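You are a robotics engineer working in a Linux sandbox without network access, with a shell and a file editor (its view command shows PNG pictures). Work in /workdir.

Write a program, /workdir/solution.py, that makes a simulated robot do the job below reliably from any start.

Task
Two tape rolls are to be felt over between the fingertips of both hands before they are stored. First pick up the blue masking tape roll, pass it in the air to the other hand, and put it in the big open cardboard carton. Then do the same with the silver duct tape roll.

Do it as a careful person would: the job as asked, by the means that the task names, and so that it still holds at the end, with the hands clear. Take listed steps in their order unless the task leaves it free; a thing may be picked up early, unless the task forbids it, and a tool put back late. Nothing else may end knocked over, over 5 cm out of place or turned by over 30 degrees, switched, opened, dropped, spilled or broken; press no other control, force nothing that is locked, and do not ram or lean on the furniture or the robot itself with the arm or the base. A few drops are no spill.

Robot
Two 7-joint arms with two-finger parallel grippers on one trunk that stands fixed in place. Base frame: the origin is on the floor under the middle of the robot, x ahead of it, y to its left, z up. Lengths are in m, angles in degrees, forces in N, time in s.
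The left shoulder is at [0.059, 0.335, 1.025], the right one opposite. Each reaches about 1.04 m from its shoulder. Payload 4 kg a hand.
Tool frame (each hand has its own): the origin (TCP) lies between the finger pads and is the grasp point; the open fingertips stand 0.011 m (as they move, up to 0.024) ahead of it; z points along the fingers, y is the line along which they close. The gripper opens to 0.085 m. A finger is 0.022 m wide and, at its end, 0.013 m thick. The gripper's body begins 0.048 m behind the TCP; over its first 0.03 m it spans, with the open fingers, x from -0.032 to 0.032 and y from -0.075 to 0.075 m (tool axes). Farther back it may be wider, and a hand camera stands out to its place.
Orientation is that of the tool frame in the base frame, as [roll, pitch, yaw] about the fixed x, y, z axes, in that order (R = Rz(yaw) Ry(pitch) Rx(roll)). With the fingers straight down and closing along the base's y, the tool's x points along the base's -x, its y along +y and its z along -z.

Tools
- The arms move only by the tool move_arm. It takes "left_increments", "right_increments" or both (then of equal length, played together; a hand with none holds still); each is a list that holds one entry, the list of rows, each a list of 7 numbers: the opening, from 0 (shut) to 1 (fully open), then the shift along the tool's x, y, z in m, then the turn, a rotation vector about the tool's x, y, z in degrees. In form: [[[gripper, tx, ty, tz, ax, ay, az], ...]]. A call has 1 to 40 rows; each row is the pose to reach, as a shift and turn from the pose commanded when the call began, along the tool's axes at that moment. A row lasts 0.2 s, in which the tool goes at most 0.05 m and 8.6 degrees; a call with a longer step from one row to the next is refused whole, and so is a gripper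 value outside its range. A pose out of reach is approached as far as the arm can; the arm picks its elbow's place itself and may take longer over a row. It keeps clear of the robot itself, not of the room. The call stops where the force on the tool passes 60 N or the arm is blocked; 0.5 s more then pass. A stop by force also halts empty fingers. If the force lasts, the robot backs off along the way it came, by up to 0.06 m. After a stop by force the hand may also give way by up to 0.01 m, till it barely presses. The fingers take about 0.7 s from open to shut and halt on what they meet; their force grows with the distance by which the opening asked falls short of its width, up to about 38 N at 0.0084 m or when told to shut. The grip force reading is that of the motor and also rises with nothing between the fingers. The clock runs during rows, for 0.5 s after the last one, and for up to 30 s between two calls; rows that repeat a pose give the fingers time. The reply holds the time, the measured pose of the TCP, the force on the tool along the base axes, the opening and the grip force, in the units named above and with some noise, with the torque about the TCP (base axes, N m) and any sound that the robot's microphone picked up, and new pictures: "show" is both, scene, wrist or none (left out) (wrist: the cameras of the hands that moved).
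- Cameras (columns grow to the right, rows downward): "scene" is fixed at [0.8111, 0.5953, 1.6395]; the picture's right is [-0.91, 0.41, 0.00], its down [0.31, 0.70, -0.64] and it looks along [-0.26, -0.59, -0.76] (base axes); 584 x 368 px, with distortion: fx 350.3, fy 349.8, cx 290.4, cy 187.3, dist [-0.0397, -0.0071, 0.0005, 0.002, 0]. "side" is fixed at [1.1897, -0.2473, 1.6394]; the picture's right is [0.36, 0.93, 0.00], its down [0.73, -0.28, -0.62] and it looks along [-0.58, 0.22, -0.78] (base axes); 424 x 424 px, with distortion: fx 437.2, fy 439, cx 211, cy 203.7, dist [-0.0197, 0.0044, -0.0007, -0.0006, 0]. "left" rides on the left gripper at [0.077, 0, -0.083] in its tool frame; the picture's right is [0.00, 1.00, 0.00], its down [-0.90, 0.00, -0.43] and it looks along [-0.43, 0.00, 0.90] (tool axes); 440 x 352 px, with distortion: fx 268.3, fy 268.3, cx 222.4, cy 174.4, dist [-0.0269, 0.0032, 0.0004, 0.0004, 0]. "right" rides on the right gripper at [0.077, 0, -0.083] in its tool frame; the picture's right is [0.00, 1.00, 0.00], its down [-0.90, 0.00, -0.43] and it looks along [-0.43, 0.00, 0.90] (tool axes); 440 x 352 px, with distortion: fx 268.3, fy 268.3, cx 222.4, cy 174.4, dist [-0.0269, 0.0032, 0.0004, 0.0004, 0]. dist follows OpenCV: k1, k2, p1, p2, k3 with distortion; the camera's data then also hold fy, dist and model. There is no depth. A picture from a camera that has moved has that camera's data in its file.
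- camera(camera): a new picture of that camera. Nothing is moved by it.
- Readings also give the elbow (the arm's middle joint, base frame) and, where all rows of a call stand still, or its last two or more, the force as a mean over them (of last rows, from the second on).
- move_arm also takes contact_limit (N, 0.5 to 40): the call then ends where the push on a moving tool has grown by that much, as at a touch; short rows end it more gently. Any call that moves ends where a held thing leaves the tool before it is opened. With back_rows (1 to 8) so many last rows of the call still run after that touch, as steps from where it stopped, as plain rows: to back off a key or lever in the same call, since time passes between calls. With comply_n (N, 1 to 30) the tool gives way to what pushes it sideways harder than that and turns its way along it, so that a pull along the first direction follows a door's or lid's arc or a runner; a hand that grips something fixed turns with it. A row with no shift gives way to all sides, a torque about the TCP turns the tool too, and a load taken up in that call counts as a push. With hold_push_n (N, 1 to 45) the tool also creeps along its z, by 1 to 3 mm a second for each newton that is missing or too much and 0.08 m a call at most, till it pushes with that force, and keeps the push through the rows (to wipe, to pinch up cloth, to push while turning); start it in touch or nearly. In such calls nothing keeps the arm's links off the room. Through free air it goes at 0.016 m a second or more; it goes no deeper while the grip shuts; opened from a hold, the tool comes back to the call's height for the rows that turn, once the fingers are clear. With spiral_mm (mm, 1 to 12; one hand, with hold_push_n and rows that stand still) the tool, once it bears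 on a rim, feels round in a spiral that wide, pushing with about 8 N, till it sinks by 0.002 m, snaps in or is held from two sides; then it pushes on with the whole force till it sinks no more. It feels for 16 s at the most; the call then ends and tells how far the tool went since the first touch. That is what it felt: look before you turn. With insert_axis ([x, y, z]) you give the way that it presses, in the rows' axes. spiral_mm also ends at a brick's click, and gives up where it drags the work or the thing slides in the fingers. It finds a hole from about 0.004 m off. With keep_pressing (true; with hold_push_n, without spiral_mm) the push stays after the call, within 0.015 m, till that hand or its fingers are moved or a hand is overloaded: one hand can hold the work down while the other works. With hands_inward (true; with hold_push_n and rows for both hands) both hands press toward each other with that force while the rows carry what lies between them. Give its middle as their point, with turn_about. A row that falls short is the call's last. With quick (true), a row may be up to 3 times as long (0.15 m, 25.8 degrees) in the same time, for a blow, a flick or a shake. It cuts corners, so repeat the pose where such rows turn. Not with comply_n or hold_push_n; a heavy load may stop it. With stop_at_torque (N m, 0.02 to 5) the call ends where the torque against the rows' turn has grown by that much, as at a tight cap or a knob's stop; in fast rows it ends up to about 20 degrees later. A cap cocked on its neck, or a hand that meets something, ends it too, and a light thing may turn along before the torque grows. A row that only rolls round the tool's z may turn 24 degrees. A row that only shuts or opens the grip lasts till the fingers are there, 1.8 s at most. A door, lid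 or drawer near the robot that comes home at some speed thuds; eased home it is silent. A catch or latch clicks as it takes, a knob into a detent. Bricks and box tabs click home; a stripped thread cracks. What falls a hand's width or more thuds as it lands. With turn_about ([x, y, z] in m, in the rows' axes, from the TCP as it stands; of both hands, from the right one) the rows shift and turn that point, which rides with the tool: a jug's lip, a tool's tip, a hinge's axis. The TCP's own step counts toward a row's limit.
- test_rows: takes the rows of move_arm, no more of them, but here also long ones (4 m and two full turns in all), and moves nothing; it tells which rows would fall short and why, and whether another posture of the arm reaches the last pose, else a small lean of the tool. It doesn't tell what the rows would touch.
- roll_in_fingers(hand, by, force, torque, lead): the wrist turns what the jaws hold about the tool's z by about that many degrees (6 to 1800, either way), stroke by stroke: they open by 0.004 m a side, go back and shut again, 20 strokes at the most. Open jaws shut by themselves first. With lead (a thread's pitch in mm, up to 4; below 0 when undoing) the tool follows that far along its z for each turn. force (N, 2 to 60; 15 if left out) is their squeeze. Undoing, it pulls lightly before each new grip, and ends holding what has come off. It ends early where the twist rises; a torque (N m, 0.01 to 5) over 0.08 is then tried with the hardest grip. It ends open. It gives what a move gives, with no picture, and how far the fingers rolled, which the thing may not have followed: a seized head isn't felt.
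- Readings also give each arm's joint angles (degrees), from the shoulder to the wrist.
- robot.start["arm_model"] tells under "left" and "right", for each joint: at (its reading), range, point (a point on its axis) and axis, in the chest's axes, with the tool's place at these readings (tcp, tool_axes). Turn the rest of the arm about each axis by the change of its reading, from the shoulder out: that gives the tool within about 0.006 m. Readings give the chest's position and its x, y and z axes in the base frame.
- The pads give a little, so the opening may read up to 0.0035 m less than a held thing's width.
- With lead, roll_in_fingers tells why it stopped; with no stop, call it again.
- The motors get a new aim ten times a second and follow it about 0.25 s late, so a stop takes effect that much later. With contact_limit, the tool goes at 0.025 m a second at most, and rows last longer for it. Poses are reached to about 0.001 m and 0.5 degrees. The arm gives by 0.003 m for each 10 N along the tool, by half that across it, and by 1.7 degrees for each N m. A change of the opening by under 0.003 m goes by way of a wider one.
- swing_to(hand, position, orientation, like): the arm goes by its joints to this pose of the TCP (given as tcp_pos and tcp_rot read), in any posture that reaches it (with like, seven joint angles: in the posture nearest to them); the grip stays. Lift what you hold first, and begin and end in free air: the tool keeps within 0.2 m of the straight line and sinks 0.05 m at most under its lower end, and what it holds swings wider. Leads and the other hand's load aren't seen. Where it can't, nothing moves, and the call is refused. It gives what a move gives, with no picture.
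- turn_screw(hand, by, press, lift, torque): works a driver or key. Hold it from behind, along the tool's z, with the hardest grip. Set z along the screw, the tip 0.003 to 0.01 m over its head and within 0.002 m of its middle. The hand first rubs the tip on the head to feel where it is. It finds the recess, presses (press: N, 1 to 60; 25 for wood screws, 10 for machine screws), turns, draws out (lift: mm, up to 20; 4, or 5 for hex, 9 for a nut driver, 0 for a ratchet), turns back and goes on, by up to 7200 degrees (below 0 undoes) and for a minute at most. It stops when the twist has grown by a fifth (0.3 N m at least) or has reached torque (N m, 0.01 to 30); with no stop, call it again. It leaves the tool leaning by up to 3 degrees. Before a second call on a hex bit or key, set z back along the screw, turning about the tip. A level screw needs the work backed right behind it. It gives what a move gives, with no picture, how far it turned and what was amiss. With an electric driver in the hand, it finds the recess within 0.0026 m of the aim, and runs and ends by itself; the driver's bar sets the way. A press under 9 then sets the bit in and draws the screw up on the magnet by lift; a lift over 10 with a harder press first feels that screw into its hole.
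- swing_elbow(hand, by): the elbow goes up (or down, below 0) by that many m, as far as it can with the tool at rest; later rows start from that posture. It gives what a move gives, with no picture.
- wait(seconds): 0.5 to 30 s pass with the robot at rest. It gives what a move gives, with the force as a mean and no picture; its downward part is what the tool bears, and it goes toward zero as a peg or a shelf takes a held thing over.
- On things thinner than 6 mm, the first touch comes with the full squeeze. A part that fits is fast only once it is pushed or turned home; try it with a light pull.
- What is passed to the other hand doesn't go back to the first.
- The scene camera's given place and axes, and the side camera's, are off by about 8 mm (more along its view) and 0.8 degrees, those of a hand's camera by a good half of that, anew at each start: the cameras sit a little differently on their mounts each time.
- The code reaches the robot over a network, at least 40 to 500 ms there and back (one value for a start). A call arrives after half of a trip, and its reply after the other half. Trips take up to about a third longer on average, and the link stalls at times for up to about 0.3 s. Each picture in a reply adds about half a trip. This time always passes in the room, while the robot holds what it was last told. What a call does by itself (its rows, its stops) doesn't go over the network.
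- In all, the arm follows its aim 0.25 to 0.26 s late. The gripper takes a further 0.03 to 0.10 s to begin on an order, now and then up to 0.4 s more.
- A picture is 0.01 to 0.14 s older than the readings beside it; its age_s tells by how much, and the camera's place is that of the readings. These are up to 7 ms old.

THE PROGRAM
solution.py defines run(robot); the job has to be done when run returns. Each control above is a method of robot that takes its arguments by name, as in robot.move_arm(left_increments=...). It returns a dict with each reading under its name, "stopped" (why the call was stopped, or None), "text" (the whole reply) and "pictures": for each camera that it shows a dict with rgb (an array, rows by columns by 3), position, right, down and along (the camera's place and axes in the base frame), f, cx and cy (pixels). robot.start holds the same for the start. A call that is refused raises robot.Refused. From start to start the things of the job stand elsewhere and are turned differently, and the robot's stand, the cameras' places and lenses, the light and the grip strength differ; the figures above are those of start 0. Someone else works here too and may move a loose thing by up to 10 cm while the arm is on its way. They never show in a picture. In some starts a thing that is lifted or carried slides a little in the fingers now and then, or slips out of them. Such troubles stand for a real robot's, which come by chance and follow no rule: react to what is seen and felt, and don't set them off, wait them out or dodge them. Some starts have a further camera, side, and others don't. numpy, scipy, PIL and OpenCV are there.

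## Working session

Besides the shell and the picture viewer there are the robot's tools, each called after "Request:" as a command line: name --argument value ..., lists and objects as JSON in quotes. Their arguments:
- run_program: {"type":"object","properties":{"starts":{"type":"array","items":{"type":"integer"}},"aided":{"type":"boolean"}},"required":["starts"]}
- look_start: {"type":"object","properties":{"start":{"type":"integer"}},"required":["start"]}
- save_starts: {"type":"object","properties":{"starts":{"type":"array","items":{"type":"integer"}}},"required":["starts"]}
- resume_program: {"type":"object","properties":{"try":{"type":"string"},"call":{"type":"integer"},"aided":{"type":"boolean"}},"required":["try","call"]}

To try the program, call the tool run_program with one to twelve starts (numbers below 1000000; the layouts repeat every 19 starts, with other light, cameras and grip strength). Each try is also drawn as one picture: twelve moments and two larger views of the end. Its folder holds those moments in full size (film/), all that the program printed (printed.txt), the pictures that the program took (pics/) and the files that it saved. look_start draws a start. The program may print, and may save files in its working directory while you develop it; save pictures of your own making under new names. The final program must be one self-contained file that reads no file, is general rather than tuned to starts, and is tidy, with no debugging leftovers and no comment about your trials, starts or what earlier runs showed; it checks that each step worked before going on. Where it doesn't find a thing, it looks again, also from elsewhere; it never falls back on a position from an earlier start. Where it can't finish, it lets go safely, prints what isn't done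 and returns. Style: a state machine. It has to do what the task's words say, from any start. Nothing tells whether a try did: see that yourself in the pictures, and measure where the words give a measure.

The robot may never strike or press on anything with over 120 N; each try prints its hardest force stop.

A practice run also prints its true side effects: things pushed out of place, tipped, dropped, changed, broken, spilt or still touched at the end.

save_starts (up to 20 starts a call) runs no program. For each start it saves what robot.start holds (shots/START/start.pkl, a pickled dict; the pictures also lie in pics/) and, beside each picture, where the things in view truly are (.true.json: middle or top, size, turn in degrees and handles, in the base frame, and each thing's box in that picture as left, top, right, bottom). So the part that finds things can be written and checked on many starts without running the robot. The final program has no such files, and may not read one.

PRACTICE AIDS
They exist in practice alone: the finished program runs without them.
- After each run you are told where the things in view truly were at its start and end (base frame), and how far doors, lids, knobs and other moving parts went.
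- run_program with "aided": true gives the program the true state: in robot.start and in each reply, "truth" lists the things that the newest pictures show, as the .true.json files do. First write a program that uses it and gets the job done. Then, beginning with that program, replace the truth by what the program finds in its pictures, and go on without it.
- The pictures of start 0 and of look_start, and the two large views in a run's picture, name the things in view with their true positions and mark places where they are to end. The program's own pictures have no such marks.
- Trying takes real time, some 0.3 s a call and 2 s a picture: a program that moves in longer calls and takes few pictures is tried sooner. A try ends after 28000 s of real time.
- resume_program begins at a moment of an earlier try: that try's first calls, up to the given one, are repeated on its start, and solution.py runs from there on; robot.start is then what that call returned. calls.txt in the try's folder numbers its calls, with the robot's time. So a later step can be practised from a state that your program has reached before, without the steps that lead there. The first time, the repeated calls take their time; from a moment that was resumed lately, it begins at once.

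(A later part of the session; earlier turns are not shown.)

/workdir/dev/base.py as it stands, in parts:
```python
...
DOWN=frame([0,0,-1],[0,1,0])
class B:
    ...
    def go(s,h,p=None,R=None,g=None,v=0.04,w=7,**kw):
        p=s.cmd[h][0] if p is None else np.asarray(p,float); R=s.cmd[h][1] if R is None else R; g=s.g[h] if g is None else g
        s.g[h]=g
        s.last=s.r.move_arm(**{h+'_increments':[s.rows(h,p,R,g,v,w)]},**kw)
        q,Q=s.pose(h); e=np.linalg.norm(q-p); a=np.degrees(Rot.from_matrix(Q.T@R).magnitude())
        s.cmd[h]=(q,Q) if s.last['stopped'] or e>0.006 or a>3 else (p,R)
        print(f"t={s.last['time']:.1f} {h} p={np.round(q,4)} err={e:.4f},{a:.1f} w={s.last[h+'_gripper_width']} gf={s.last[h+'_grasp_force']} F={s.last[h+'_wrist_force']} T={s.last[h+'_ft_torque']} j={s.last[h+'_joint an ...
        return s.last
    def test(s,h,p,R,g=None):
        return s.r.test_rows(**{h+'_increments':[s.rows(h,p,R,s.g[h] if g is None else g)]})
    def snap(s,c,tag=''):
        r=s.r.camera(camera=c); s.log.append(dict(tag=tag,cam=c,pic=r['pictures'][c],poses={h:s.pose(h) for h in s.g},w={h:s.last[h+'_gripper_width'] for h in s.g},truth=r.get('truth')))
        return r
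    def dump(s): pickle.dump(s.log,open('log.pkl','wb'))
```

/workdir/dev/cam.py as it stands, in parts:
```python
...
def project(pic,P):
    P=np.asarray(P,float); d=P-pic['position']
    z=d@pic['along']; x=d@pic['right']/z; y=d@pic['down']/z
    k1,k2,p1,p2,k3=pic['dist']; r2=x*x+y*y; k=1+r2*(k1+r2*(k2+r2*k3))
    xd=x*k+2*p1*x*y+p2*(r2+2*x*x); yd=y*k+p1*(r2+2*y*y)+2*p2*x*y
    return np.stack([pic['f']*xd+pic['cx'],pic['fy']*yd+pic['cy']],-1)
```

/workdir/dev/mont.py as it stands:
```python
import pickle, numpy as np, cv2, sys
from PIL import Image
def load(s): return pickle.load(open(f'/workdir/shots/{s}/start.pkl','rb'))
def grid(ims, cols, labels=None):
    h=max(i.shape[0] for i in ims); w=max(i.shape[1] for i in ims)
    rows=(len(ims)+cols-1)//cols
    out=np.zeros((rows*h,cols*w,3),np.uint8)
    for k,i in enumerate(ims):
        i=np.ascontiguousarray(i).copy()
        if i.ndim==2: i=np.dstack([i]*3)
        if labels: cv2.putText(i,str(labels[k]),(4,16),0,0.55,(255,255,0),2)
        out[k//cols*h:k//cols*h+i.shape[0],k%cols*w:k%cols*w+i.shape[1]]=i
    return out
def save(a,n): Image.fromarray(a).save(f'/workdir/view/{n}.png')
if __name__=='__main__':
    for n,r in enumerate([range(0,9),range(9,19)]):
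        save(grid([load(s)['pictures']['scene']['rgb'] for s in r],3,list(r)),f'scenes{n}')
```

```bash
cd /workdir; for s in 7 8; do echo == $s; sed -e 's/ F=.*stop=/ /' runs/004_start$s/printed.txt | cut -c1-110 | sed -n 5,24p; done; for s in 1 3 4 5 6; do echo == $s; grep -E "TRUE (masking|duct)" runs/004_start$s/printed.txt | awk '{printf "%s%s%s/%s ", $4,$5,$6,$7}'; echo; done
```

```text
== 7
   TRUE masking tape [0.716, -0.004, 0.722] 0 -42.0
t=7.8 left p=[0.7162 0.0414 0.7411] err=0.0026,0.2 w=0.0514 gf=0.1 None
t=9.3 left p=[0.7158 0.0416 0.7407] err=0.0022,0.1 w=0.0174 gf=27.8 None
t=12.0 left p=[0.7164 0.0417 0.8798] err=0.0014,0.1 w=0.0174 gf=28.1 None
   TRUE masking tape [0.716, -0.004, 0.862] 0 -42.0
t=16.5 left p=[0.6202 0.1485 0.9218] err=0.0024,0.1 w=0.0166 gf=27.7 None
   TRUE masking tape [0.62, 0.126, 0.967] 90 -3.0
t=20.6 right p=[ 0.6214 -0.0323  1.0332] err=0.0018,0.2 w=0.0512 gf=0.1 None
t=22.2 right p=[0.6204 0.0566 1.0132] err=0.0010,0.2 w=0.0512 gf=0.0 None
   TRUE masking tape [0.62, 0.126, 0.967] 90 -3.0
t=24.4 right p=[0.6212 0.1185 1.0139] err=0.0019,0.3 w=0.0512 gf=0.0 None
t=25.6 right p=[0.6204 0.1183 1.0135] err=0.0014,0.2 w=0.0167 gf=27.8 None
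t=27.6 left p=[0.6199 0.1489 0.9216] err=0.0019,0.2 w=0.0512 gf=0.1 None
t=29.1 left p=[0.6206 0.2293 0.9204] err=0.0010,0.3 w=0.0509 gf=0.0 None
   TRUE masking tape [0.621, 0.125, 0.968] 90 -3.0
t=33.2 left p=[0.4992 0.3496 1.0521] err=0.0023,0.2 w=0.0511 gf=0.2 None
   TRUE carton [0.668, -0.398, 0.716] None 95.0
t=36.8 right p=[ 0.6886 -0.3979  1.0007] err=0.0009,0.3 w=0.0167 gf=27.8 None
   TRUE masking tape [0.688, -0.444, 0.994] 178 44.0
t=39.9 right p=[ 0.6893 -0.3994  0.9005] err=0.0020,0.3 w=0.0167 gf=27.7 None
== 8
   TRUE masking tape [0.667, 0.04, 0.722] 0 100.0
t=10.4 left p=[0.6667 0.0867 0.7395] err=0.0007,0.1 w=0.0512 gf=0.1 None
t=12.0 left p=[0.6667 0.0868 0.7398] err=0.0009,0.0 w=0.0184 gf=42.7 None
t=16.1 left p=[0.6672 0.0869 0.8805] err=0.0005,0.1 w=0.0184 gf=42.5 None
   TRUE masking tape [0.667, 0.041, 0.863] 0 100.0
t=22.1 left p=[0.6199 0.1503 0.9205] err=0.0006,0.1 w=0.0184 gf=43.3 None
   TRUE masking tape [0.62, 0.133, 0.967] 90 -179.0
t=27.1 right p=[ 0.6201 -0.0334  1.0337] err=0.0005,0.3 w=0.0513 gf=0.0 None
t=29.4 right p=[0.6209 0.0565 1.0135] err=0.0011,0.3 w=0.0513 gf=0.0 None
   TRUE masking tape [0.62, 0.132, 0.966] 90 -179.0
t=32.6 right p=[0.6202 0.1169 1.0136] err=0.0005,0.3 w=0.0513 gf=0.1 None
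t=34.1 right p=[0.62   0.1178 1.0131] err=0.0012,0.2 w=0.0186 gf=43.4 None
t=37.2 left p=[0.62   0.1497 0.9201] err=0.0003,0.2 w=0.0514 gf=0.1 None
t=39.0 left p=[0.6199 0.2295 0.9201] err=0.0005,0.1 w=0.0514 gf=0.0 None
   TRUE masking tape [0.62, 0.133, 0.968] 90 -179.0
t=44.2 left p=[0.4996 0.3499 1.0506] err=0.0007,0.2 w=0.0514 gf=0.1 None
   TRUE carton [0.67, -0.293, 0.716] None -164.0
t=48.6 right p=[ 0.6898 -0.2928  1.0013] err=0.0013,0.1 w=0.0176 gf=42.7 None
   TRUE masking tape [0.69, -0.338, 0.986] 179 -102.0
t=52.2 right p=[ 0.6897 -0.2942  0.9   ] err=0.0012,0.2 w=0.0176 gf=43.0 None
== 1
[0.748,0.119,0.722]/0 [0.748,0.119,0.722]/0 [0.748,0.119,0.722]/0 [0.748,0.12,0.862]/0 [0.62,0.131,0.966]/90 [0.62,0.132,0.966]/90 [0.62,0.131,0.968]/90 [0.694,-0.531,0.986]/179 [0.695,-0.535,0.728]/180 [0.763,0.349,0.734]/0 [0.763,0.349,0.734]/0 [0.763,0.349,0.734]/0 [0.764,0.35,0.862]/0 [0.621,0.133,0.967]/90 [0.621,0.133,0.967]/90 [0.62,0.133,0.965]/90 [0.693,-0.536,0.98]/180 [0.695,-0.537,0.765]/180 
== 3
[0.664,0.061,0.722]/0 [0.664,0.061,0.722]/0 [0.664,0.061,0.722]/0 [0.663,0.062,0.865]/0 [0.619,0.134,0.966]/90 [0.619,0.134,0.966]/90 [0.619,0.134,0.968]/90 [0.739,-0.219,0.975]/165 [0.763,-0.275,0.728]/180 [0.702,0.306,0.734]/0 [0.702,0.306,0.734]/0 [0.702,0.306,0.734]/0 [0.702,0.305,0.862]/0 [0.62,0.131,0.968]/90 [0.62,0.131,0.968]/90 [0.621,0.131,0.966]/90 [0.739,-0.22,0.975]/165 [0.759,-0.28,0.765]/180 
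== 4
[0.679,-0.008,0.722]/0 [0.679,-0.008,0.722]/0 [0.679,-0.008,0.722]/0 [0.678,-0.008,0.863]/0 [0.619,0.133,0.966]/90 [0.619,0.132,0.966]/90 [0.621,0.132,0.966]/90 [0.689,-0.323,0.982]/180 [0.692,-0.326,0.728]/180 [0.71,0.292,0.734]/0 [0.71,0.292,0.734]/0 [0.71,0.292,0.734]/0 [0.71,0.292,0.862]/0 [0.62,0.133,0.968]/90 [0.62,0.133,0.968]/90 [0.619,0.134,0.966]/90 [0.69,-0.325,0.982]/180 [0.687,-0.326,0.765]/180 
== 5
[0.618,0.064,0.722]/0 [0.618,0.064,0.722]/0 [0.618,0.064,0.722]/0 [0.619,0.065,0.863]/0 [0.621,0.131,0.966]/90 [0.621,0.132,0.966]/90 [0.622,0.131,0.97]/90 [0.619,-0.228,0.985]/179 [0.625,-0.241,0.768]/123 [0.686,0.366,0.734]/0 [0.686,0.366,0.734]/0 [0.686,0.366,0.734]/0 [0.686,0.367,0.861]/0 [0.621,0.131,0.967]/90 [0.621,0.131,0.967]/90 [0.621,0.131,0.968]/90 [0.619,-0.231,0.982]/179 [0.578,-0.139,0.775]/53 
== 6
[0.684,-0.032,0.722]/0 [0.684,-0.032,0.722]/0 [0.684,-0.032,0.722]/0 [0.683,-0.031,0.863]/0 [0.619,0.133,0.966]/90 [0.619,0.133,0.966]/90 [0.62,0.133,0.969]/90 [0.659,-0.396,0.985]/180 [0.663,-0.397,0.728]/180 [0.741,0.255,0.734]/0 [0.741,0.255,0.734]/0 [0.741,0.255,0.734]/0 [0.741,0.259,0.862]/0 [0.62,0.131,0.971]/90 [0.62,0.131,0.971]/90 [0.618,0.132,0.968]/90 [0.66,-0.399,0.982]/179 [0.668,-0.399,0.788]/110 
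```

```bash
cd /workdir && sed -i 's/print(f"t=/LOG(f"t=/' dev/base.py && cat >> dev/base.py <<'E'
def LOG(*a):
    with open('log.txt','a') as f: print(*a,file=f)
def lean(yaw,th):
    f=np.array([np.cos(np.radians(yaw)),np.sin(np.radians(yaw)),0]); up=np.array([0,0,1.]); t=np.radians(th)
    z=f*np.sin(t)-up*np.cos(t); x=f*np.cos(t)+up*np.sin(t)
    return np.column_stack([x,np.cross(z,x),z]),f
E
cat dev/base.py > solution.py; cat >> solution.py <<'E'
TH=35
def run(robot):
    b=B(robot)
    def truth(name,cam='side'):
        for c in ('scene','left','right'):
            r=robot.camera(camera=c)
            for t in r['truth']:
                if t['name']==name: LOG('   TRUE',name,t.get('centre',t.get('top')),t.get('tilt'),t['yaw']); return t
        LOG('   not seen',name)
    def held(h): return b.last[h+'_gripper_width']>0.008
    b.go('left',[0.55,0.25,1.0],lean(-120,20)[0]); b.go('right',[0.55,-0.2,1.05],lean(120,20)[0])
    for k,(name,h) in enumerate((('masking tape',0.025),('duct tape',0.048))):
        t=truth(name); c=np.array(t['centre'])
        yaw=-30
        R,f=lean(yaw,TH); up=np.array([0,0,1.])
        above=0.004 if k==0 else -0.001
        side=1
        def at(c,R,f,side): return c+up*(h/2+above)-0.005*f-side*0.046*R[:,1]
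        b.go('left',at(c,R,f,side)+0.15*up,R,g=0.6); b.snap('left','above '+name)
        c=np.array(truth(name)['centre'])
        b.go('left',at(c,R,f,side)+0.06*up); b.snap('left','near '+name)
        c=np.array(truth(name)['centre'])
        b.go('left',at(c,R,f,side),v=0.015)
        b.go('left',g=0.); b.snap('left','shut '+name)
        b.go('left',at(c,R,f,side)+0.08*up,v=0.02); b.snap('left','lifted '+name); truth(name)
        if not held('left'): LOG('LOST lift'); break
        H=np.array([0.62,0.18,0.81])
        RL,fL=lean(-90,TH); RR,fR=lean(90,TH)
        b.go('left',at(H,RL,fL,side),RL); b.snap('left','turned '+name); c=np.array(truth(name)['centre'])
        if not held('left'): LOG('LOST turn'); break
        pR=at(c,RR,fR,side)
        b.go('right',pR-0.15*RR[:,2],RR,g=0.55); b.snap('right','facing '+name)
        b.go('right',pR-0.06*RR[:,2]); b.snap('right','facing near '+name); truth(name)
        if not held('left'): LOG('LOST wait'); break
        LOG(b.test('right',pR,RR)['text'])
        b.go('right',pR,v=0.005,contact_limit=5); LOG(b.last['left_wrist_force'],b.last['left_elbow'],b.last['right_elbow'])
        b.go('right',g=0.); b.snap('right','both '+name); b.snap('side','both '+name); b.snap('scene','both '+name); truth(name)
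        b.go('left',g=0.5); LOG(b.last['right_wrist_force'])
        b.go('left',b.cmd['left'][0]-0.1*RL[:,2],v=0.02);  b.snap('right','passed '+name); truth(name)
        if not held('right'): LOG('LOST pass'); break
        b.go('left',[0.55,0.35,1.0])
        q=np.array([0.6,0.05+0.0*k,0.71+h/2+0.025*k])
        b.go('right',at(q,RR,fR,side)+0.06*up,v=0.02); truth(name)
        b.go('right',at(q,RR,fR,side)-0.01*up,v=0.005,contact_limit=4)
        b.go('right',g=0.5)
        b.go('right',[0.55,-0.1,1.05],v=0.03); truth(name)
    b.go('left',[0.35,0.25,1.1],DOWN); b.go('right',[0.35,-0.25,1.1],DOWN)
    b.dump()
E
```

```text
(no output)
```

Request:
run_program --starts '[0]' --aided true

```text
start 0: the program ran to its end; ended at 22 s after 17 calls; force stops 0; side effects: none; picture: runs/005_start0/film.png
truly, at the start (base frame, m): masking tape middle [0.627, 0.144, 0.722], turned 86.0 degrees; carton top [0.664, -0.269, 0.716], turned 83.0 degrees; duct tape middle [0.673, 0.316, 0.734], turned 76.0 degrees; open cardboard box middle [0.667, -0.267, 0.785], turned 83.0 degrees
truly, at the end (base frame, m): masking tape middle [0.564, 0.195, 0.722], turned 84.0 degrees; carton top [0.664, -0.269, 0.716], turned 83.0 degrees; duct tape middle [0.673, 0.316, 0.734], turned 76.0 degrees
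truly, parts that move: left side wall front tab turns from 0 (shut) to 60 (open) degrees: -0 at the start, -0 to -0 on the way, -0 at the end; left side wall rear tab turns from 0 (shut) to 60 (open) degrees: -0 at the start, -0 to -0 on the way, -0 at the end; left side wall turns from 0 (shut) to 90 (open) degrees: 2.2 at the start, 2.2 to 2.2 on the way, 2.2 at the end; left front corner flap tab turns from 0 (shut) to 60 (open) degrees: -0 at the start, -0 to -0 on the way, -0 at the end; left front corner flap turns from 0 (shut) to 90 (open) degrees: 1.1 at the start, 1.1 to 1.1 on the way, 1.1 at the end; left front corner flap turns from 0 (shut) to 90 (open) degrees: 3.6 at the start, 3.6 to 3.6 on the way, 3.6 at the end; left back corner flap turns from 0 (shut) to 90 (open) degrees: 0.1 at the start, 0.1 to 0.1 on the way, 0.1 at the end; left front corner flap tab turns from 0 (shut) to 60 (open) degrees: 0 at the start, 0 to 0 on the way, 0 at the end
```

```bash
cd /workdir && cut -c1-220 runs/005_start0/log.txt; python3 -c "
import sys; sys.path.insert(0,'dev')
from mont import *
L=pickle.load(open('runs/005_start0/log.pkl','rb'))
save(cv2.resize(grid([l['pic']['rgb'] for l in L],4,[l['tag'] for l in L]),None,fx=.7,fy=.7,interpolation=cv2.INTER_AREA),'a')
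"
```

```text
t=2.4 left p=[0.55   0.2493 1.0001] err=0.0007,0.1 w=0.0855 gf=0.0 F=[0.5, 0.6, -0.4] T=[0.0, 0.02, 0.02] j=[-15.2, 37.4, -26.6, 69.3, -2.7, 84.2, 113.0] stop=None
t=4.9 right p=[ 0.5503 -0.1996  1.0491] err=0.0010,0.2 w=0.0855 gf=0.0 F=[-0.3, -0.9, -1.2] T=[-0.01, 0.07, -0.03] j=[-6.7, 35.3, -21.1, 62.4, -7.1, 90.7, 108.9] stop=None
   TRUE masking tape [0.627, 0.144, 0.722] 0 86.0
t=8.4 left p=[0.6453 0.1868 0.8887] err=0.0006,0.0 w=0.0511 gf=0.1 F=[-0.3, -0.1, 0.2] T=[0.01, -0.03, 0.02] j=[-1.9, 33.7, -12.9, 105.6, -34.3, 10.6, 55.3] stop=None
   TRUE masking tape [0.627, 0.144, 0.722] 0 86.0
t=9.9 left p=[0.6471 0.1854 0.7987] err=0.0017,0.2 w=0.0511 gf=0.1 F=[-0.1, 0.2, -0.9] T=[0.01, -0.02, -0.03] j=[-9.2, 46.8, -24.6, 107.9, -31.7, -4.8, 59.5] stop=None
   TRUE masking tape [0.627, 0.144, 0.722] 0 86.0
t=11.9 left p=[0.6452 0.1863 0.7381] err=0.0006,0.1 w=0.0511 gf=0.1 F=[0.4, -0.3, 0.2] T=[0.02, 0.02, 0.02] j=[-12.9, 56.7, -30.1, 108.1, -29.8, -14.2, 63.3] stop=None
t=13.1 left p=[0.6451 0.1863 0.738 ] err=0.0008,0.1 w=0.0 gf=30.6 F=[-0.6, 0.3, -0.6] T=[0.02, 0.0, 0.03] j=[-12.9, 56.7, -30.1, 108.1, -29.8, -14.2, 63.3] stop=None
t=14.6 left p=[0.6457 0.1858 0.8184] err=0.0005,0.1 w=0.0 gf=30.1 F=[-0.2, 0.1, -0.5] T=[-0.02, 0.0, 0.0] j=[-8.2, 43.7, -22.9, 107.9, -34.6, -1.9, 60.8] stop=None
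   TRUE masking tape [0.564, 0.195, 0.722] 0 84.0
LOST lift
t=19.9 left p=[0.3496 0.2502 1.0991] err=0.0010,0.3 w=0.0 gf=30.6 F=[-0.2, 0.3, -0.6] T=[-0.02, 0.02, 0.01] j=[-37.5, -1.1, -50.8, 97.4, -0.8, 82.9, 166.7] stop=None
t=22.3 right p=[ 0.3492 -0.2506  1.0986] err=0.0017,0.1 w=0.0855 gf=0.0 F=[0.4, -0.9, -1.2] T=[0.1, 0.0, 0.0] j=[-17.7, -1.0, -31.7, 97.7, -0.6, 83.1, 166.0] stop=None
```

View /workdir/view/a.png

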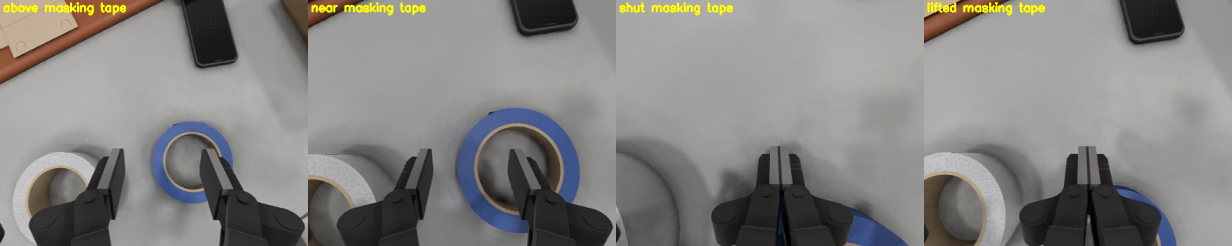

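```bash
cd /workdir && python3 - <<'E'
s=open('solution.py').read()
a=s.index("        b.go('left',at(c,R,f,side)+0.15*up"); e=s.index("        b.go('left',at(c,R,f,side)+0.08*up")
blk=s[a:e]
s=s[:a]+"        for _ in range(2):\n            c=np.array(truth(name)['centre'])\n"+''.join('    '+l+'\n' for l in blk.splitlines())+"            if held('left'): break\n            b.go('left',b.cmd['left'][0]+0.1*up)\n"+s[e:]
open('solution.py','w').write(s)
E
```

```text
(no output)
```

Request:
run_program --starts '[0]' --aided true

```text
start 0: the program ran to its end; ended at 85 s after 84 calls; force stops 0; side effects: none; picture: runs/006_start0/film.png
truly, at the start (base frame, m): masking tape middle [0.627, 0.144, 0.722], turned 86.0 degrees; carton top [0.664, -0.269, 0.716], turned 83.0 degrees; duct tape middle [0.673, 0.316, 0.734], turned 76.0 degrees; open cardboard box middle [0.667, -0.267, 0.785], turned 83.0 degrees
truly, at the end (base frame, m): masking tape middle [0.6, 0.052, 0.722], turned 29.0 degrees; carton top [0.664, -0.269, 0.716], turned 83.0 degrees; duct tape middle [0.599, 0.05, 0.759], turned 13.0 degrees
truly, parts that move: left side wall front tab turns from 0 (shut) to 60 (open) degrees: -0 at the start, -0 to -0 on the way, -0 at the end; left side wall rear tab turns from 0 (shut) to 60 (open) degrees: -0 at the start, -0 to -0 on the way, -0 at the end; left side wall turns from 0 (shut) to 90 (open) degrees: 2.2 at the start, 2.2 to 2.2 on the way, 2.2 at the end; left front corner flap tab turns from 0 (shut) to 60 (open) degrees: -0 at the start, -0 to -0 on the way, -0 at the end; left front corner flap turns from 0 (shut) to 90 (open) degrees: 1.1 at the start, 1.1 to 1.1 on the way, 1.1 at the end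; left front corner flap turns from 0 (shut) to 90 (open) degrees: 3.6 at the start, 3.6 to 3.6 on the way, 3.6 at the end; left back corner flap turns from 0 (shut) to 90 (open) degrees: 0.1 at the start, 0.1 to 0.1 on the way, 0.1 at the end; left front corner flap tab turns from 0 (shut) to 60 (open) degrees: 0 at the start, 0 to 0 on the way, 0 at the end
```

```bash
cd /workdir && sed -e 's/ j=.*stop=/ /' runs/006_start0/log.txt | cut -c1-170 | tail -n +13 | uniq; python3 -c "
import sys; sys.path.insert(0,'dev')
from mont import *
L=pickle.load(open('runs/006_start0/log.pkl','rb'))
L=[l for l in L if l['tag'].split()[0] in ('lifted','facing','both') and l['cam']!='scene' and 'near' not in l['tag']]
save(cv2.resize(grid([l['pic']['rgb'] for l in L],4,[l['tag'] for l in L]),None,fx=.85,fy=.85,interpolation=cv2.INTER_AREA),'a')
"
```

```text
t=17.7 left p=[0.6657 0.1856 0.8261] err=0.0008,0.1 w=0.0206 gf=37.7 F=[-0.1, 0.2, -1.8] T=[0.04, -0.05, 0.02] None
   TRUE masking tape [0.62, 0.178, 0.811] 0 27.0
t=20.1 right p=[0.5744 0.0864 0.9483] err=0.0022,0.4 w=0.0474 gf=0.1 F=[-0.6, -1.0, 0.5] T=[0.08, -0.02, -0.01] None
t=21.5 right p=[0.5733 0.139  0.8762] err=0.0009,0.2 w=0.0474 gf=0.1 F=[0.1, 0.0, -0.3] T=[0.06, 0.01, 0.04] None
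   TRUE masking tape [0.62, 0.178, 0.811] 0 27.0
every row is in reach
t=24.9 right p=[0.5734 0.1738 0.8276] err=0.0010,0.1 w=0.0474 gf=0.0 F=[0.4, 0.2, -1.1] T=[-0.03, 0.02, -0.01] None
[-0.3, 0.1, -0.7] [0.4051, 0.4512, 1.232] [0.3912, -0.1939, 1.2504]
t=26.1 right p=[0.5745 0.1729 0.8278] err=0.0006,0.8 w=0.021 gf=38.1 F=[2.2, -1.5, 0.7] T=[0.03, 0.14, -0.4] None
   TRUE masking tape [0.62, 0.178, 0.811] 0 28.0
t=27.6 left p=[0.6651 0.1848 0.827 ] err=0.0010,0.2 w=0.0423 gf=0.0 F=[-0.4, 0.1, -0.6] T=[-0.01, 0.0, 0.0] None
[1.3, -0.3, -0.7]
t=29.4 left p=[0.665  0.2427 0.9087] err=0.0011,0.2 w=0.0423 gf=0.1 F=[0.2, 0.0, 0.3] T=[0.0, 0.02, -0.01] None
   TRUE masking tape [0.619, 0.18, 0.811] 0 29.0
t=31.4 left p=[0.5492 0.349  1.0002] err=0.0013,0.2 w=0.0423 gf=0.0 F=[0.1, 0.9, -0.6] T=[0.04, -0.01, 0.03] None
t=33.4 right p=[0.554  0.0454 0.7989] err=0.0004,0.1 w=0.0202 gf=38.0 F=[0.7, -0.4, 0.7] T=[0.02, 0.05, 0.0] None
   TRUE masking tape [0.6, 0.052, 0.783] 1 29.0
t=37.2 right p=[0.5541 0.0454 0.739 ] err=0.0100,0.1 w=0.0202 gf=38.0 F=[0.1, -0.8, 0.0] T=[0.02, 0.07, 0.03] stopped in row 15 (right hand): the force on the tool change
t=38.2 right p=[0.554  0.0454 0.739 ] err=0.0001,0.0 w=0.0429 gf=0.1 F=[-0.2, 0.2, -0.3] T=[-0.03, 0.01, 0.0] None
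t=41.3 right p=[ 0.5499 -0.1     1.0497] err=0.0003,0.1 w=0.0429 gf=0.0 F=[-0.7, -0.8, 0.0] T=[-0.02, -0.06, 0.01] None
   TRUE masking tape [0.6, 0.052, 0.722] 0 29.0
   TRUE duct tape [0.673, 0.316, 0.734] 0 76.0
t=44.2 left p=[0.6902 0.3581 0.9086] err=0.0022,0.4 w=0.0515 gf=0.0 F=[0.4, -0.1, -0.8] T=[0.0, 0.03, 0.05] None
   TRUE duct tape [0.673, 0.316, 0.734] 0 76.0
t=45.6 left p=[0.6913 0.359  0.8182] err=0.0014,0.5 w=0.0515 gf=0.1 F=[0.4, 0.3, 0.6] T=[0.05, 0.02, -0.02] None
   TRUE duct tape [0.673, 0.316, 0.734] 0 76.0
t=47.3 left p=[0.6913 0.3576 0.7584] err=0.0016,0.5 w=0.0515 gf=0.0 F=[0.6, -0.5, 0.3] T=[-0.02, 0.0, 0.01] None
t=48.5 left p=[0.6911 0.3575 0.7583] err=0.0016,0.5 w=0.021 gf=37.9 F=[-0.1, -0.4, -0.5] T=[0.1, -0.06, 0.01] None
t=50.0 left p=[0.6918 0.357  0.8385] err=0.0020,0.6 w=0.021 gf=37.7 F=[0.1, -0.4, -2.1] T=[0.09, -0.06, 0.0] None
   TRUE duct tape [0.673, 0.316, 0.814] 0 75.0
t=52.9 left p=[0.6651 0.1844 0.8328] err=0.0011,0.4 w=0.021 gf=37.4 F=[-0.7, -0.4, -1.6] T=[0.02, -0.1, 0.01] None
   TRUE duct tape [0.62, 0.18, 0.809] 0 15.0
t=55.7 right p=[0.5737 0.0881 0.9551] err=0.0009,0.1 w=0.0468 gf=0.2 F=[0.4, -0.3, 0.2] T=[0.01, 0.02, -0.02] None
t=57.2 right p=[0.5737 0.1406 0.8822] err=0.0011,0.1 w=0.0468 gf=0.1 F=[-0.3, -0.2, -0.1] T=[0.01, 0.0, -0.02] None
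   TRUE duct tape [0.62, 0.18, 0.809] 0 15.0
every row is in reach
t=60.6 right p=[0.5746 0.1743 0.8321] err=0.0009,0.1 w=0.0468 gf=0.0 F=[0.3, 0.0, -0.1] T=[-0.01, -0.01, -0.01] None
[-0.2, -0.2, -2.4] [0.4024, 0.4531, 1.2348] [0.3943, -0.2068, 1.2488]
t=61.8 right p=[0.575  0.1744 0.8325] err=0.0013,0.5 w=0.0222 gf=37.4 F=[1.5, -0.1, 0.3] T=[0.09, 0.22, 0.29] None
   TRUE duct tape [0.62, 0.18, 0.809] 0 14.0
t=63.3 left p=[0.665  0.1844 0.833 ] err=0.0012,0.4 w=0.0431 gf=0.0 F=[0.3, -0.5, -1.2] T=[0.03, -0.03, -0.01] None
[0.9, -1.0, 0.0]
t=65.3 left p=[0.6651 0.2413 0.9151] err=0.0014,0.4 w=0.0431 gf=0.1 F=[0.6, 0.1, -1.2] T=[0.03, -0.01, -0.03] None
   TRUE duct tape [0.619, 0.179, 0.808] 0 13.0
t=67.3 left p=[0.5487 0.3503 1.0003] err=0.0014,0.2 w=0.0431 gf=0.1 F=[0.4, 0.3, -0.5] T=[0.01, -0.01, -0.03] None
t=70.0 right p=[0.5541 0.0456 0.8421] err=0.0006,0.1 w=0.0222 gf=37.6 F=[0.3, 0.2, -2.5] T=[0.0, 0.07, -0.01] None
   TRUE duct tape [0.599, 0.05, 0.818] 0 13.0
t=73.8 right p=[0.5543 0.045  0.7824] err=0.0104,0.1 w=0.0222 gf=37.7 F=[0.6, -0.4, -2.2] T=[0.02, 0.06, -0.03] stopped in row 15 (right hand): the force on the tool chan
t=74.8 right p=[0.5543 0.0451 0.7826] err=0.0002,0.0 w=0.0421 gf=0.1 F=[0.2, -0.5, -0.2] T=[0.01, -0.03, 0.0] None
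t=77.7 right p=[ 0.5495 -0.1     1.0502] err=0.0005,0.0 w=0.0421 gf=0.1 F=[0.6, -0.7, -1.1] T=[-0.04, 0.01, -0.01] None
   TRUE duct tape [0.599, 0.05, 0.759] 0 13.0
t=81.2 left p=[0.3491 0.2507 1.1001] err=0.0011,0.3 w=0.0431 gf=0.0 F=[0.3, 0.1, -0.8] T=[0.0, -0.04, -0.01] None
t=84.6 right p=[ 0.3479 -0.2511  1.0984] err=0.0029,0.1 w=0.0421 gf=0.2 F=[-0.4, -0.7, 0.8] T=[0.06, 0.04, 0.01] None
```

View /workdir/view/a.png

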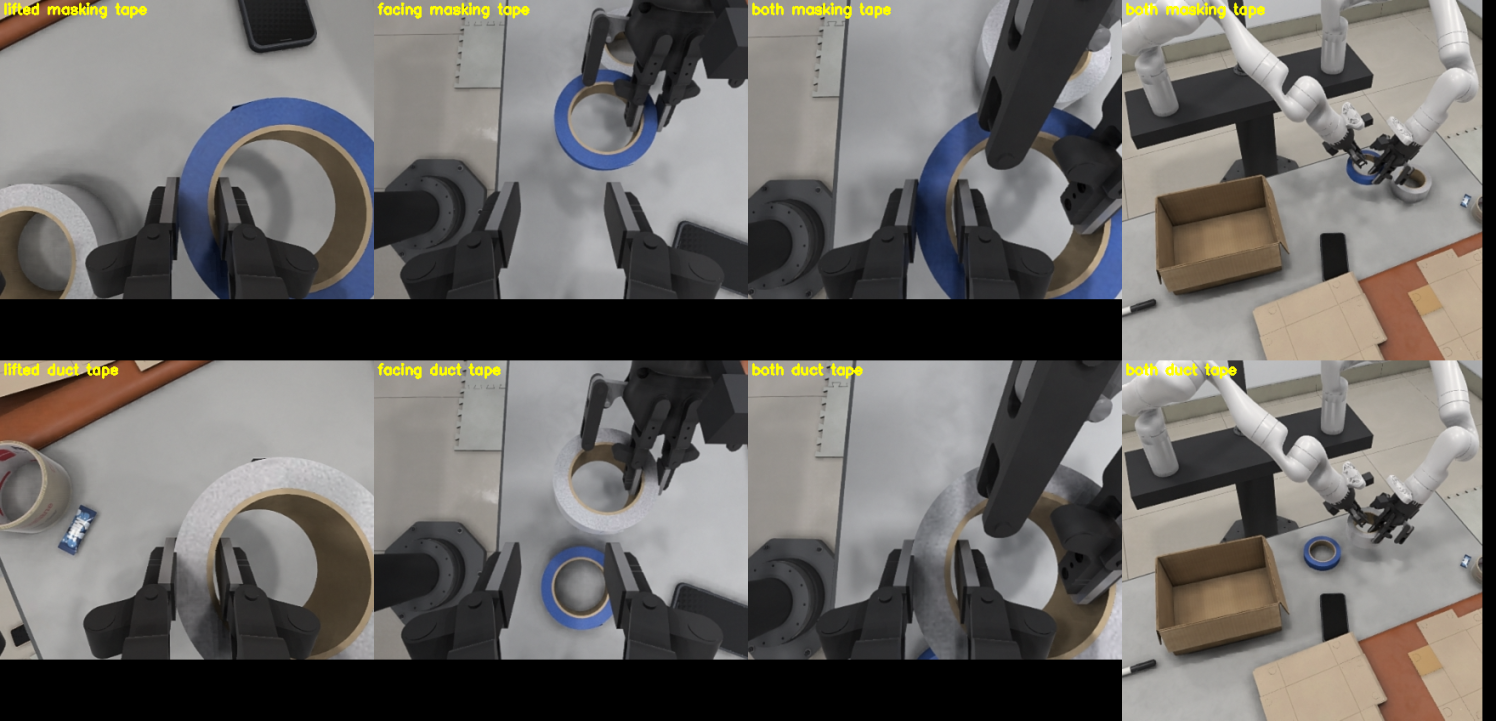

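```bash
cd /workdir && cat > dev/geo.py <<'E'
import numpy as np, sys
sys.path.insert(0,'/workdir/dev')
from base import lean, rot
from scipy.spatial import cKDTree
def boxpts(x,y,z,s):
    g=np.stack(np.meshgrid(*[np.linspace(a,b,max(2,int(np.ceil(abs(b-a)/s))+1)) for a,b in (x,y,z)],indexing='ij'),-1)
    m=np.ones(g.shape[:3],bool); m[1:-1,1:-1,1:-1]=False
    return g[m]
def hand(w,s=0.004):
    h=w/2; P=[]
    for sg in (1,-1):
        Q=[boxpts((-.011,.011),(h,h+.013),(-.014,.024),s),boxpts((-.016,.016),(h,h+.016),(-.03,-.014),s),boxpts((-.008,.008),(h,h+.033),(-.036,-.02),s),
           boxpts((-.02,.02),(.006,h+.016),(-.08,-.022),s),boxpts((-.014,.014),(.06,.077),(-.095,-.035),s),boxpts((-.008,.008),(.03,.06),(-.095,-.075),s)]
        P+=[q*[1,sg,1] for q in Q]
    P+=[boxpts((-.03,.03),(-.02,.02),(-.105,-.048),s),boxpts((-.03,.03),(-.042,.042),(-.105,-.075),s),boxpts((-.055,-.03),(-.02,.02),(-.12,-.085),s),
        boxpts((.04,.1),(-.014,.014),(-.12,-.083),s),boxpts((.03,.08),(-.047,.047),(-.165,-.143),s)]
    a,z=np.meshgrid(np.arange(0,6.28,s/0.038),np.arange(-.3,-.1,s)); P.append(np.stack([.038*np.cos(a),.038*np.sin(a),z],-1).reshape(-1,3))
    return np.vstack(P)
def tcp(th,R,f,side=1):
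    t=np.radians(th); top=0.024*np.cos(t)+0.011*np.sin(t)-0.022
    return np.array([0,0,top])-0.005*th/35*f-side*0.046*R[:,1]
if __name__=='__main__':
    A=hand(0.021); Bo=hand(0.045)
    for tl,tr in((35,35),(30,30),(40,20),(45,20),(40,25),(40,30),(45,15),(45,25)):
        out=[]
        for sep in (140,160,170,180,190,200,220):
            R,f=lean(0,tl); a=A@R.T+tcp(tl,R,f); ao=Bo@R.T+tcp(tl,R,f)
            R,f=lean(sep,tr); b=Bo@R.T+tcp(tr,R,f); bc=A@R.T+tcp(tr,R,f)
            out.append('%d:%.0f/%.0f'%(sep,1000*cKDTree(a).query(b)[0].min(),1000*cKDTree(ao).query(bc)[0].min()))
        print(tl,tr,*out)
    # carton fit
    H=hand(0.04,0.008)
    for grip in (35,25):
      for th in (35,25,20,15):
        if th>grip: continue
        print('grip',grip,'lean',th)
        for pos in((0.062,0),(0.058,0.02),(0.058,-0.02)):
            row=[]
            for yaw in range(-120,121,15):
                R0,f0=lean(yaw,grip); R,f=lean(yaw,th); Q=R@R0.T
                P=(H@R0.T+tcp(grip,R0,f0))@Q.T+[pos[0],pos[1],0.025+0.056*np.sin(np.radians(grip-th))]
                d=np.minimum(0.1355-abs(P[:,0]),0.1005-abs(P[:,1])); up=np.maximum(0,P[:,2]-0.144)
                c=np.where(d>0,np.hypot(d,up),np.where(up>0,up,d)).min()
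                row.append('%4.0f'%(1000*c))
            print('  ',pos,*row)
E
python3 dev/geo.py; python3 -c "
import pickle
for s in range(19):
    d=pickle.load(open(f'/workdir/shots/{s}/start.pkl','rb')); print(s,[round(x) for x in d['left_joint angles']],[round(x) for x in d['right_joint angles']],d['pictures']['left']['f'],d['pictures']['right']['f'])
"
```

```text
35 35 140:1/1 160:7/7 170:12/12 180:14/14 190:12/12 200:7/7 220:1/1
30 30 140:1/1 160:2/2 170:6/6 180:11/11 190:6/6 200:2/2 220:1/1
40 20 140:0/0 160:1/1 170:6/6 180:11/11 190:7/7 200:3/3 220:1/1
45 20 140:1/1 160:3/3 170:9/9 180:12/12 190:10/10 200:6/6 220:1/1
40 25 140:1/1 160:4/4 170:9/9 180:12/12 190:9/9 200:5/5 220:1/1
40 30 140:1/1 160:6/6 170:11/11 180:14/14 190:12/12 200:8/8 220:1/1
45 15 140:1/1 160:1/1 170:6/6 180:10/10 190:7/7 200:4/3 220:1/1
45 25 140:1/1 160:6/6 170:11/11 180:14/14 190:12/13 200:9/9 220:2/2
grip 35 lean 35
   (0.062, 0)  -69  -64  -49  -42  -41  -37  -42  -37  -22  -15    1   23    5  -15  -30  -39  -41
   (0.058, 0.02)  -65  -60  -50  -59  -61  -57  -62  -57  -42  -35  -19    3   21    5  -10  -19  -21
   (0.058, -0.02)  -65  -60  -45  -38  -22  -17  -22  -17   -2    5   18    8  -15  -35  -50  -59  -61
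grip 35 lean 25
   (0.062, 0)  -62  -60  -49  -44  -30  -27  -35  -33  -22  -17   -3   18   23    6   -4  -18  -23
   (0.058, 0.02)  -58  -56  -45  -40  -43  -47  -55  -53  -42  -37  -23   -2   14   20   16    2   -3
   (0.058, -0.02)  -58  -56  -45  -40  -26   -7  -15  -13   -2    3   17   18    3  -14  -24  -38  -43
grip 35 lean 20
   (0.062, 0)  -58  -58  -49  -45  -32  -21  -31  -31  -22  -18   -5   15   21   14    4  -10  -16
   (0.058, 0.02)  -54  -54  -45  -41  -36  -41  -51  -51  -42  -38  -25   -5   11   14   23   10    4
   (0.058, -0.02)  -54  -54  -45  -41  -28   -8  -11  -11   -2    2   15   24   10   -6  -16  -30  -36
grip 35 lean 15
   (0.062, 0)  -54  -56  -49  -46  -34  -16  -27  -29  -22  -19   -7   13   14   20   15    1   -5
   (0.058, 0.02)  -50  -52  -45  -42  -30  -36  -47  -49  -42  -39  -27   -7    8   10   15   20   13
   (0.058, -0.02)  -50  -52  -45  -42  -30  -10   -7   -9   -2    1   13   29   19    4   -3  -18  -25
grip 25 lean 25
   (0.062, 0)  -61  -60  -49  -44  -30  -26  -34  -33  -22  -17   -3   18   23    7   -4  -17  -23
   (0.058, 0.02)  -57  -56  -45  -40  -43  -46  -54  -53  -42  -37  -23   -2    6   15   16    3   -3
   (0.058, -0.02)  -57  -56  -45  -40  -26   -6  -14  -13   -2    3   17   19    3  -13  -24  -37  -43
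grip 25 lean 20
   (0.062, 0)  -57  -58  -49  -45  -32  -21  -30  -31  -22  -18   -5   14   17   15    5   -9  -16
   (0.058, 0.02)  -53  -54  -45  -41  -36  -41  -50  -51  -42  -38  -25   -5    3    5   18   11    4
   (0.058, -0.02)  -53  -54  -45  -41  -28   -8  -10  -11   -2    2   15   24   10   -5  -15  -29  -36
grip 25 lean 15
   (0.062, 0)  -53  -56  -49  -46  -34  -15  -26  -29  -22  -19   -7    7    8   15   14   -1   -8
   (0.058, 0.02)  -49  -52  -45  -42  -30  -35  -46  -49  -42  -39  -27   -8   -6    2    8   19   12
   (0.058, -0.02)  -49  -52  -45  -42  -30  -11   -9   -9   -2    1   13   27   18    3   -6  -21  -28
0 [-10, 15, -42, 84, 10, 85, 148] [-1, 15, -34, 74, 8, 93, 149] 268.3 268.3
1 [2, 18, -35, 75, 10, 90, 144] [-18, 18, -55, 83, 14, 86, 144] 268.3 268.3
2 [6, 19, -32, 77, 10, 87, 143] [-38, 30, -76, 82, 30, 90, 144] 268.3 268.3
3 [-30, 27, -64, 80, 24, 88, 147] [-22, 19, -59, 89, 16, 82, 142] 268.3 268.3
4 [32, 6, -2, 77, 0, 97, 146] [32, 5, -1, 78, 0, 97, 147] 268.3 268.3
5 [123, -30, 71, 89, 29, 100, 131] [16, 21, -22, 76, 8, 85, 142] 268.3 268.3
6 [-4, 17, -40, 76, 10, 91, 145] [-20, 21, -44, 80, 15, 84, 156] 268.3 268.3
7 [6, 17, -29, 73, 8, 92, 146] [-28, 19, -68, 82, 18, 90, 141] 268.3 268.3
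8 [-1, 12, -29, 78, 6, 91, 152] [-9, 17, -44, 83, 12, 85, 145] 268.3 268.3
9 [4, 3, -9, 80, 0, 98, 167] [36, 9, -1, 74, 0, 98, 143] 268.3 268.3
10 [-12, 13, -41, 84, 8, 87, 151] [-37, 30, -74, 82, 28, 89, 145] 268.3 268.3
11 [-9, 13, -38, 89, 8, 81, 151] [5, 18, -32, 73, 9, 92, 145] 268.3 268.3
12 [-40, 15, -72, 86, 14, 89, 149] [20, 23, -21, 71, 8, 88, 141] 268.3 268.3
13 [-21, 21, -62, 85, 19, 85, 138] [37, 10, -1, 75, 0, 96, 142] 268.3 268.3
14 [6, 10, -18, 76, 3, 94, 156] [30, 9, -8, 77, 1, 95, 142] 268.3 268.3
15 [120, -25, 76, 91, 25, 95, 137] [38, 12, -2, 74, 0, 94, 140] 268.3 268.3
16 [-19, 12, -27, 82, 5, 88, 172] [42, 15, 0, 75, 0, 90, 138] 268.3 268.3
17 [-37, 26, -70, 77, 24, 93, 150] [4, 16, -32, 71, 9, 95, 147] 268.3 268.3
18 [-7, 17, -23, 82, 7, 82, 164] [1, 21, -39, 81, 13, 83, 140] 268.3 268.3
```

```bash
cd /workdir && cat > dev/t1.py <<'E'
import sys; sys.path.insert(0,'dev')
from mont import *; from cam import *
from scipy.spatial.transform import Rotation as Rot
ims=[]
for s,h in((0,'left'),(13,'left'),(3,'right'),(9,'right')):
    d=load(s); pic=d['pictures'][h]; p=np.array(d[h+'_tcp_pos']); R=Rot.from_euler('xyz',d[h+'_tcp_rot'],degrees=True).as_matrix()
    print(R.T@(pic['position']-p), R.T@pic['along'], R.T@pic['right'], d[h+'_gripper_width'])
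    K=2
    im=cv2.resize(pic['rgb'],None,fx=K,fy=K,interpolation=cv2.INTER_CUBIC); im=(255*(im/255.)**0.7).astype(np.uint8)
    w=0.0853/2
    for sg in(1,-1):
        for x in(-.011,.011):
            for y in (w,w+.0075):
                for z in(.011,-.0265):
                    u=(project(pic,p+R@[x,sg*y,z])+.5)*K-.5
                    cv2.circle(im,tuple(int(round(a)) for a in u),2,(255,0,0),-1)
    ims.append(im[200*K:])
save(grid(ims,2),'a')
E
python3 dev/t1.py
```

```text
[ 0.0767 -0.0004 -0.0829] [-4.285e-01 -3.000e-04  9.035e-01] [-2.e-03  1.e+00 -7.e-04] 0.0855
[ 0.0775  0.0002 -0.0831] [-4.325e-01 -8.000e-04  9.016e-01] [-1.9e-03  1.0e+00  1.0e-04] 0.0851
[ 0.07625589 -0.00135578 -0.08263571] [-0.42902401 -0.00197664  0.90334809] [-7.99824249e-04  9.99998300e-01  1.84672432e-03] 0.0853
[ 0.0779  0.0007 -0.0824] [-4.311e-01 -3.000e-04  9.024e-01] [-5.e-04  1.e+00  1.e-04] 0.0852
```

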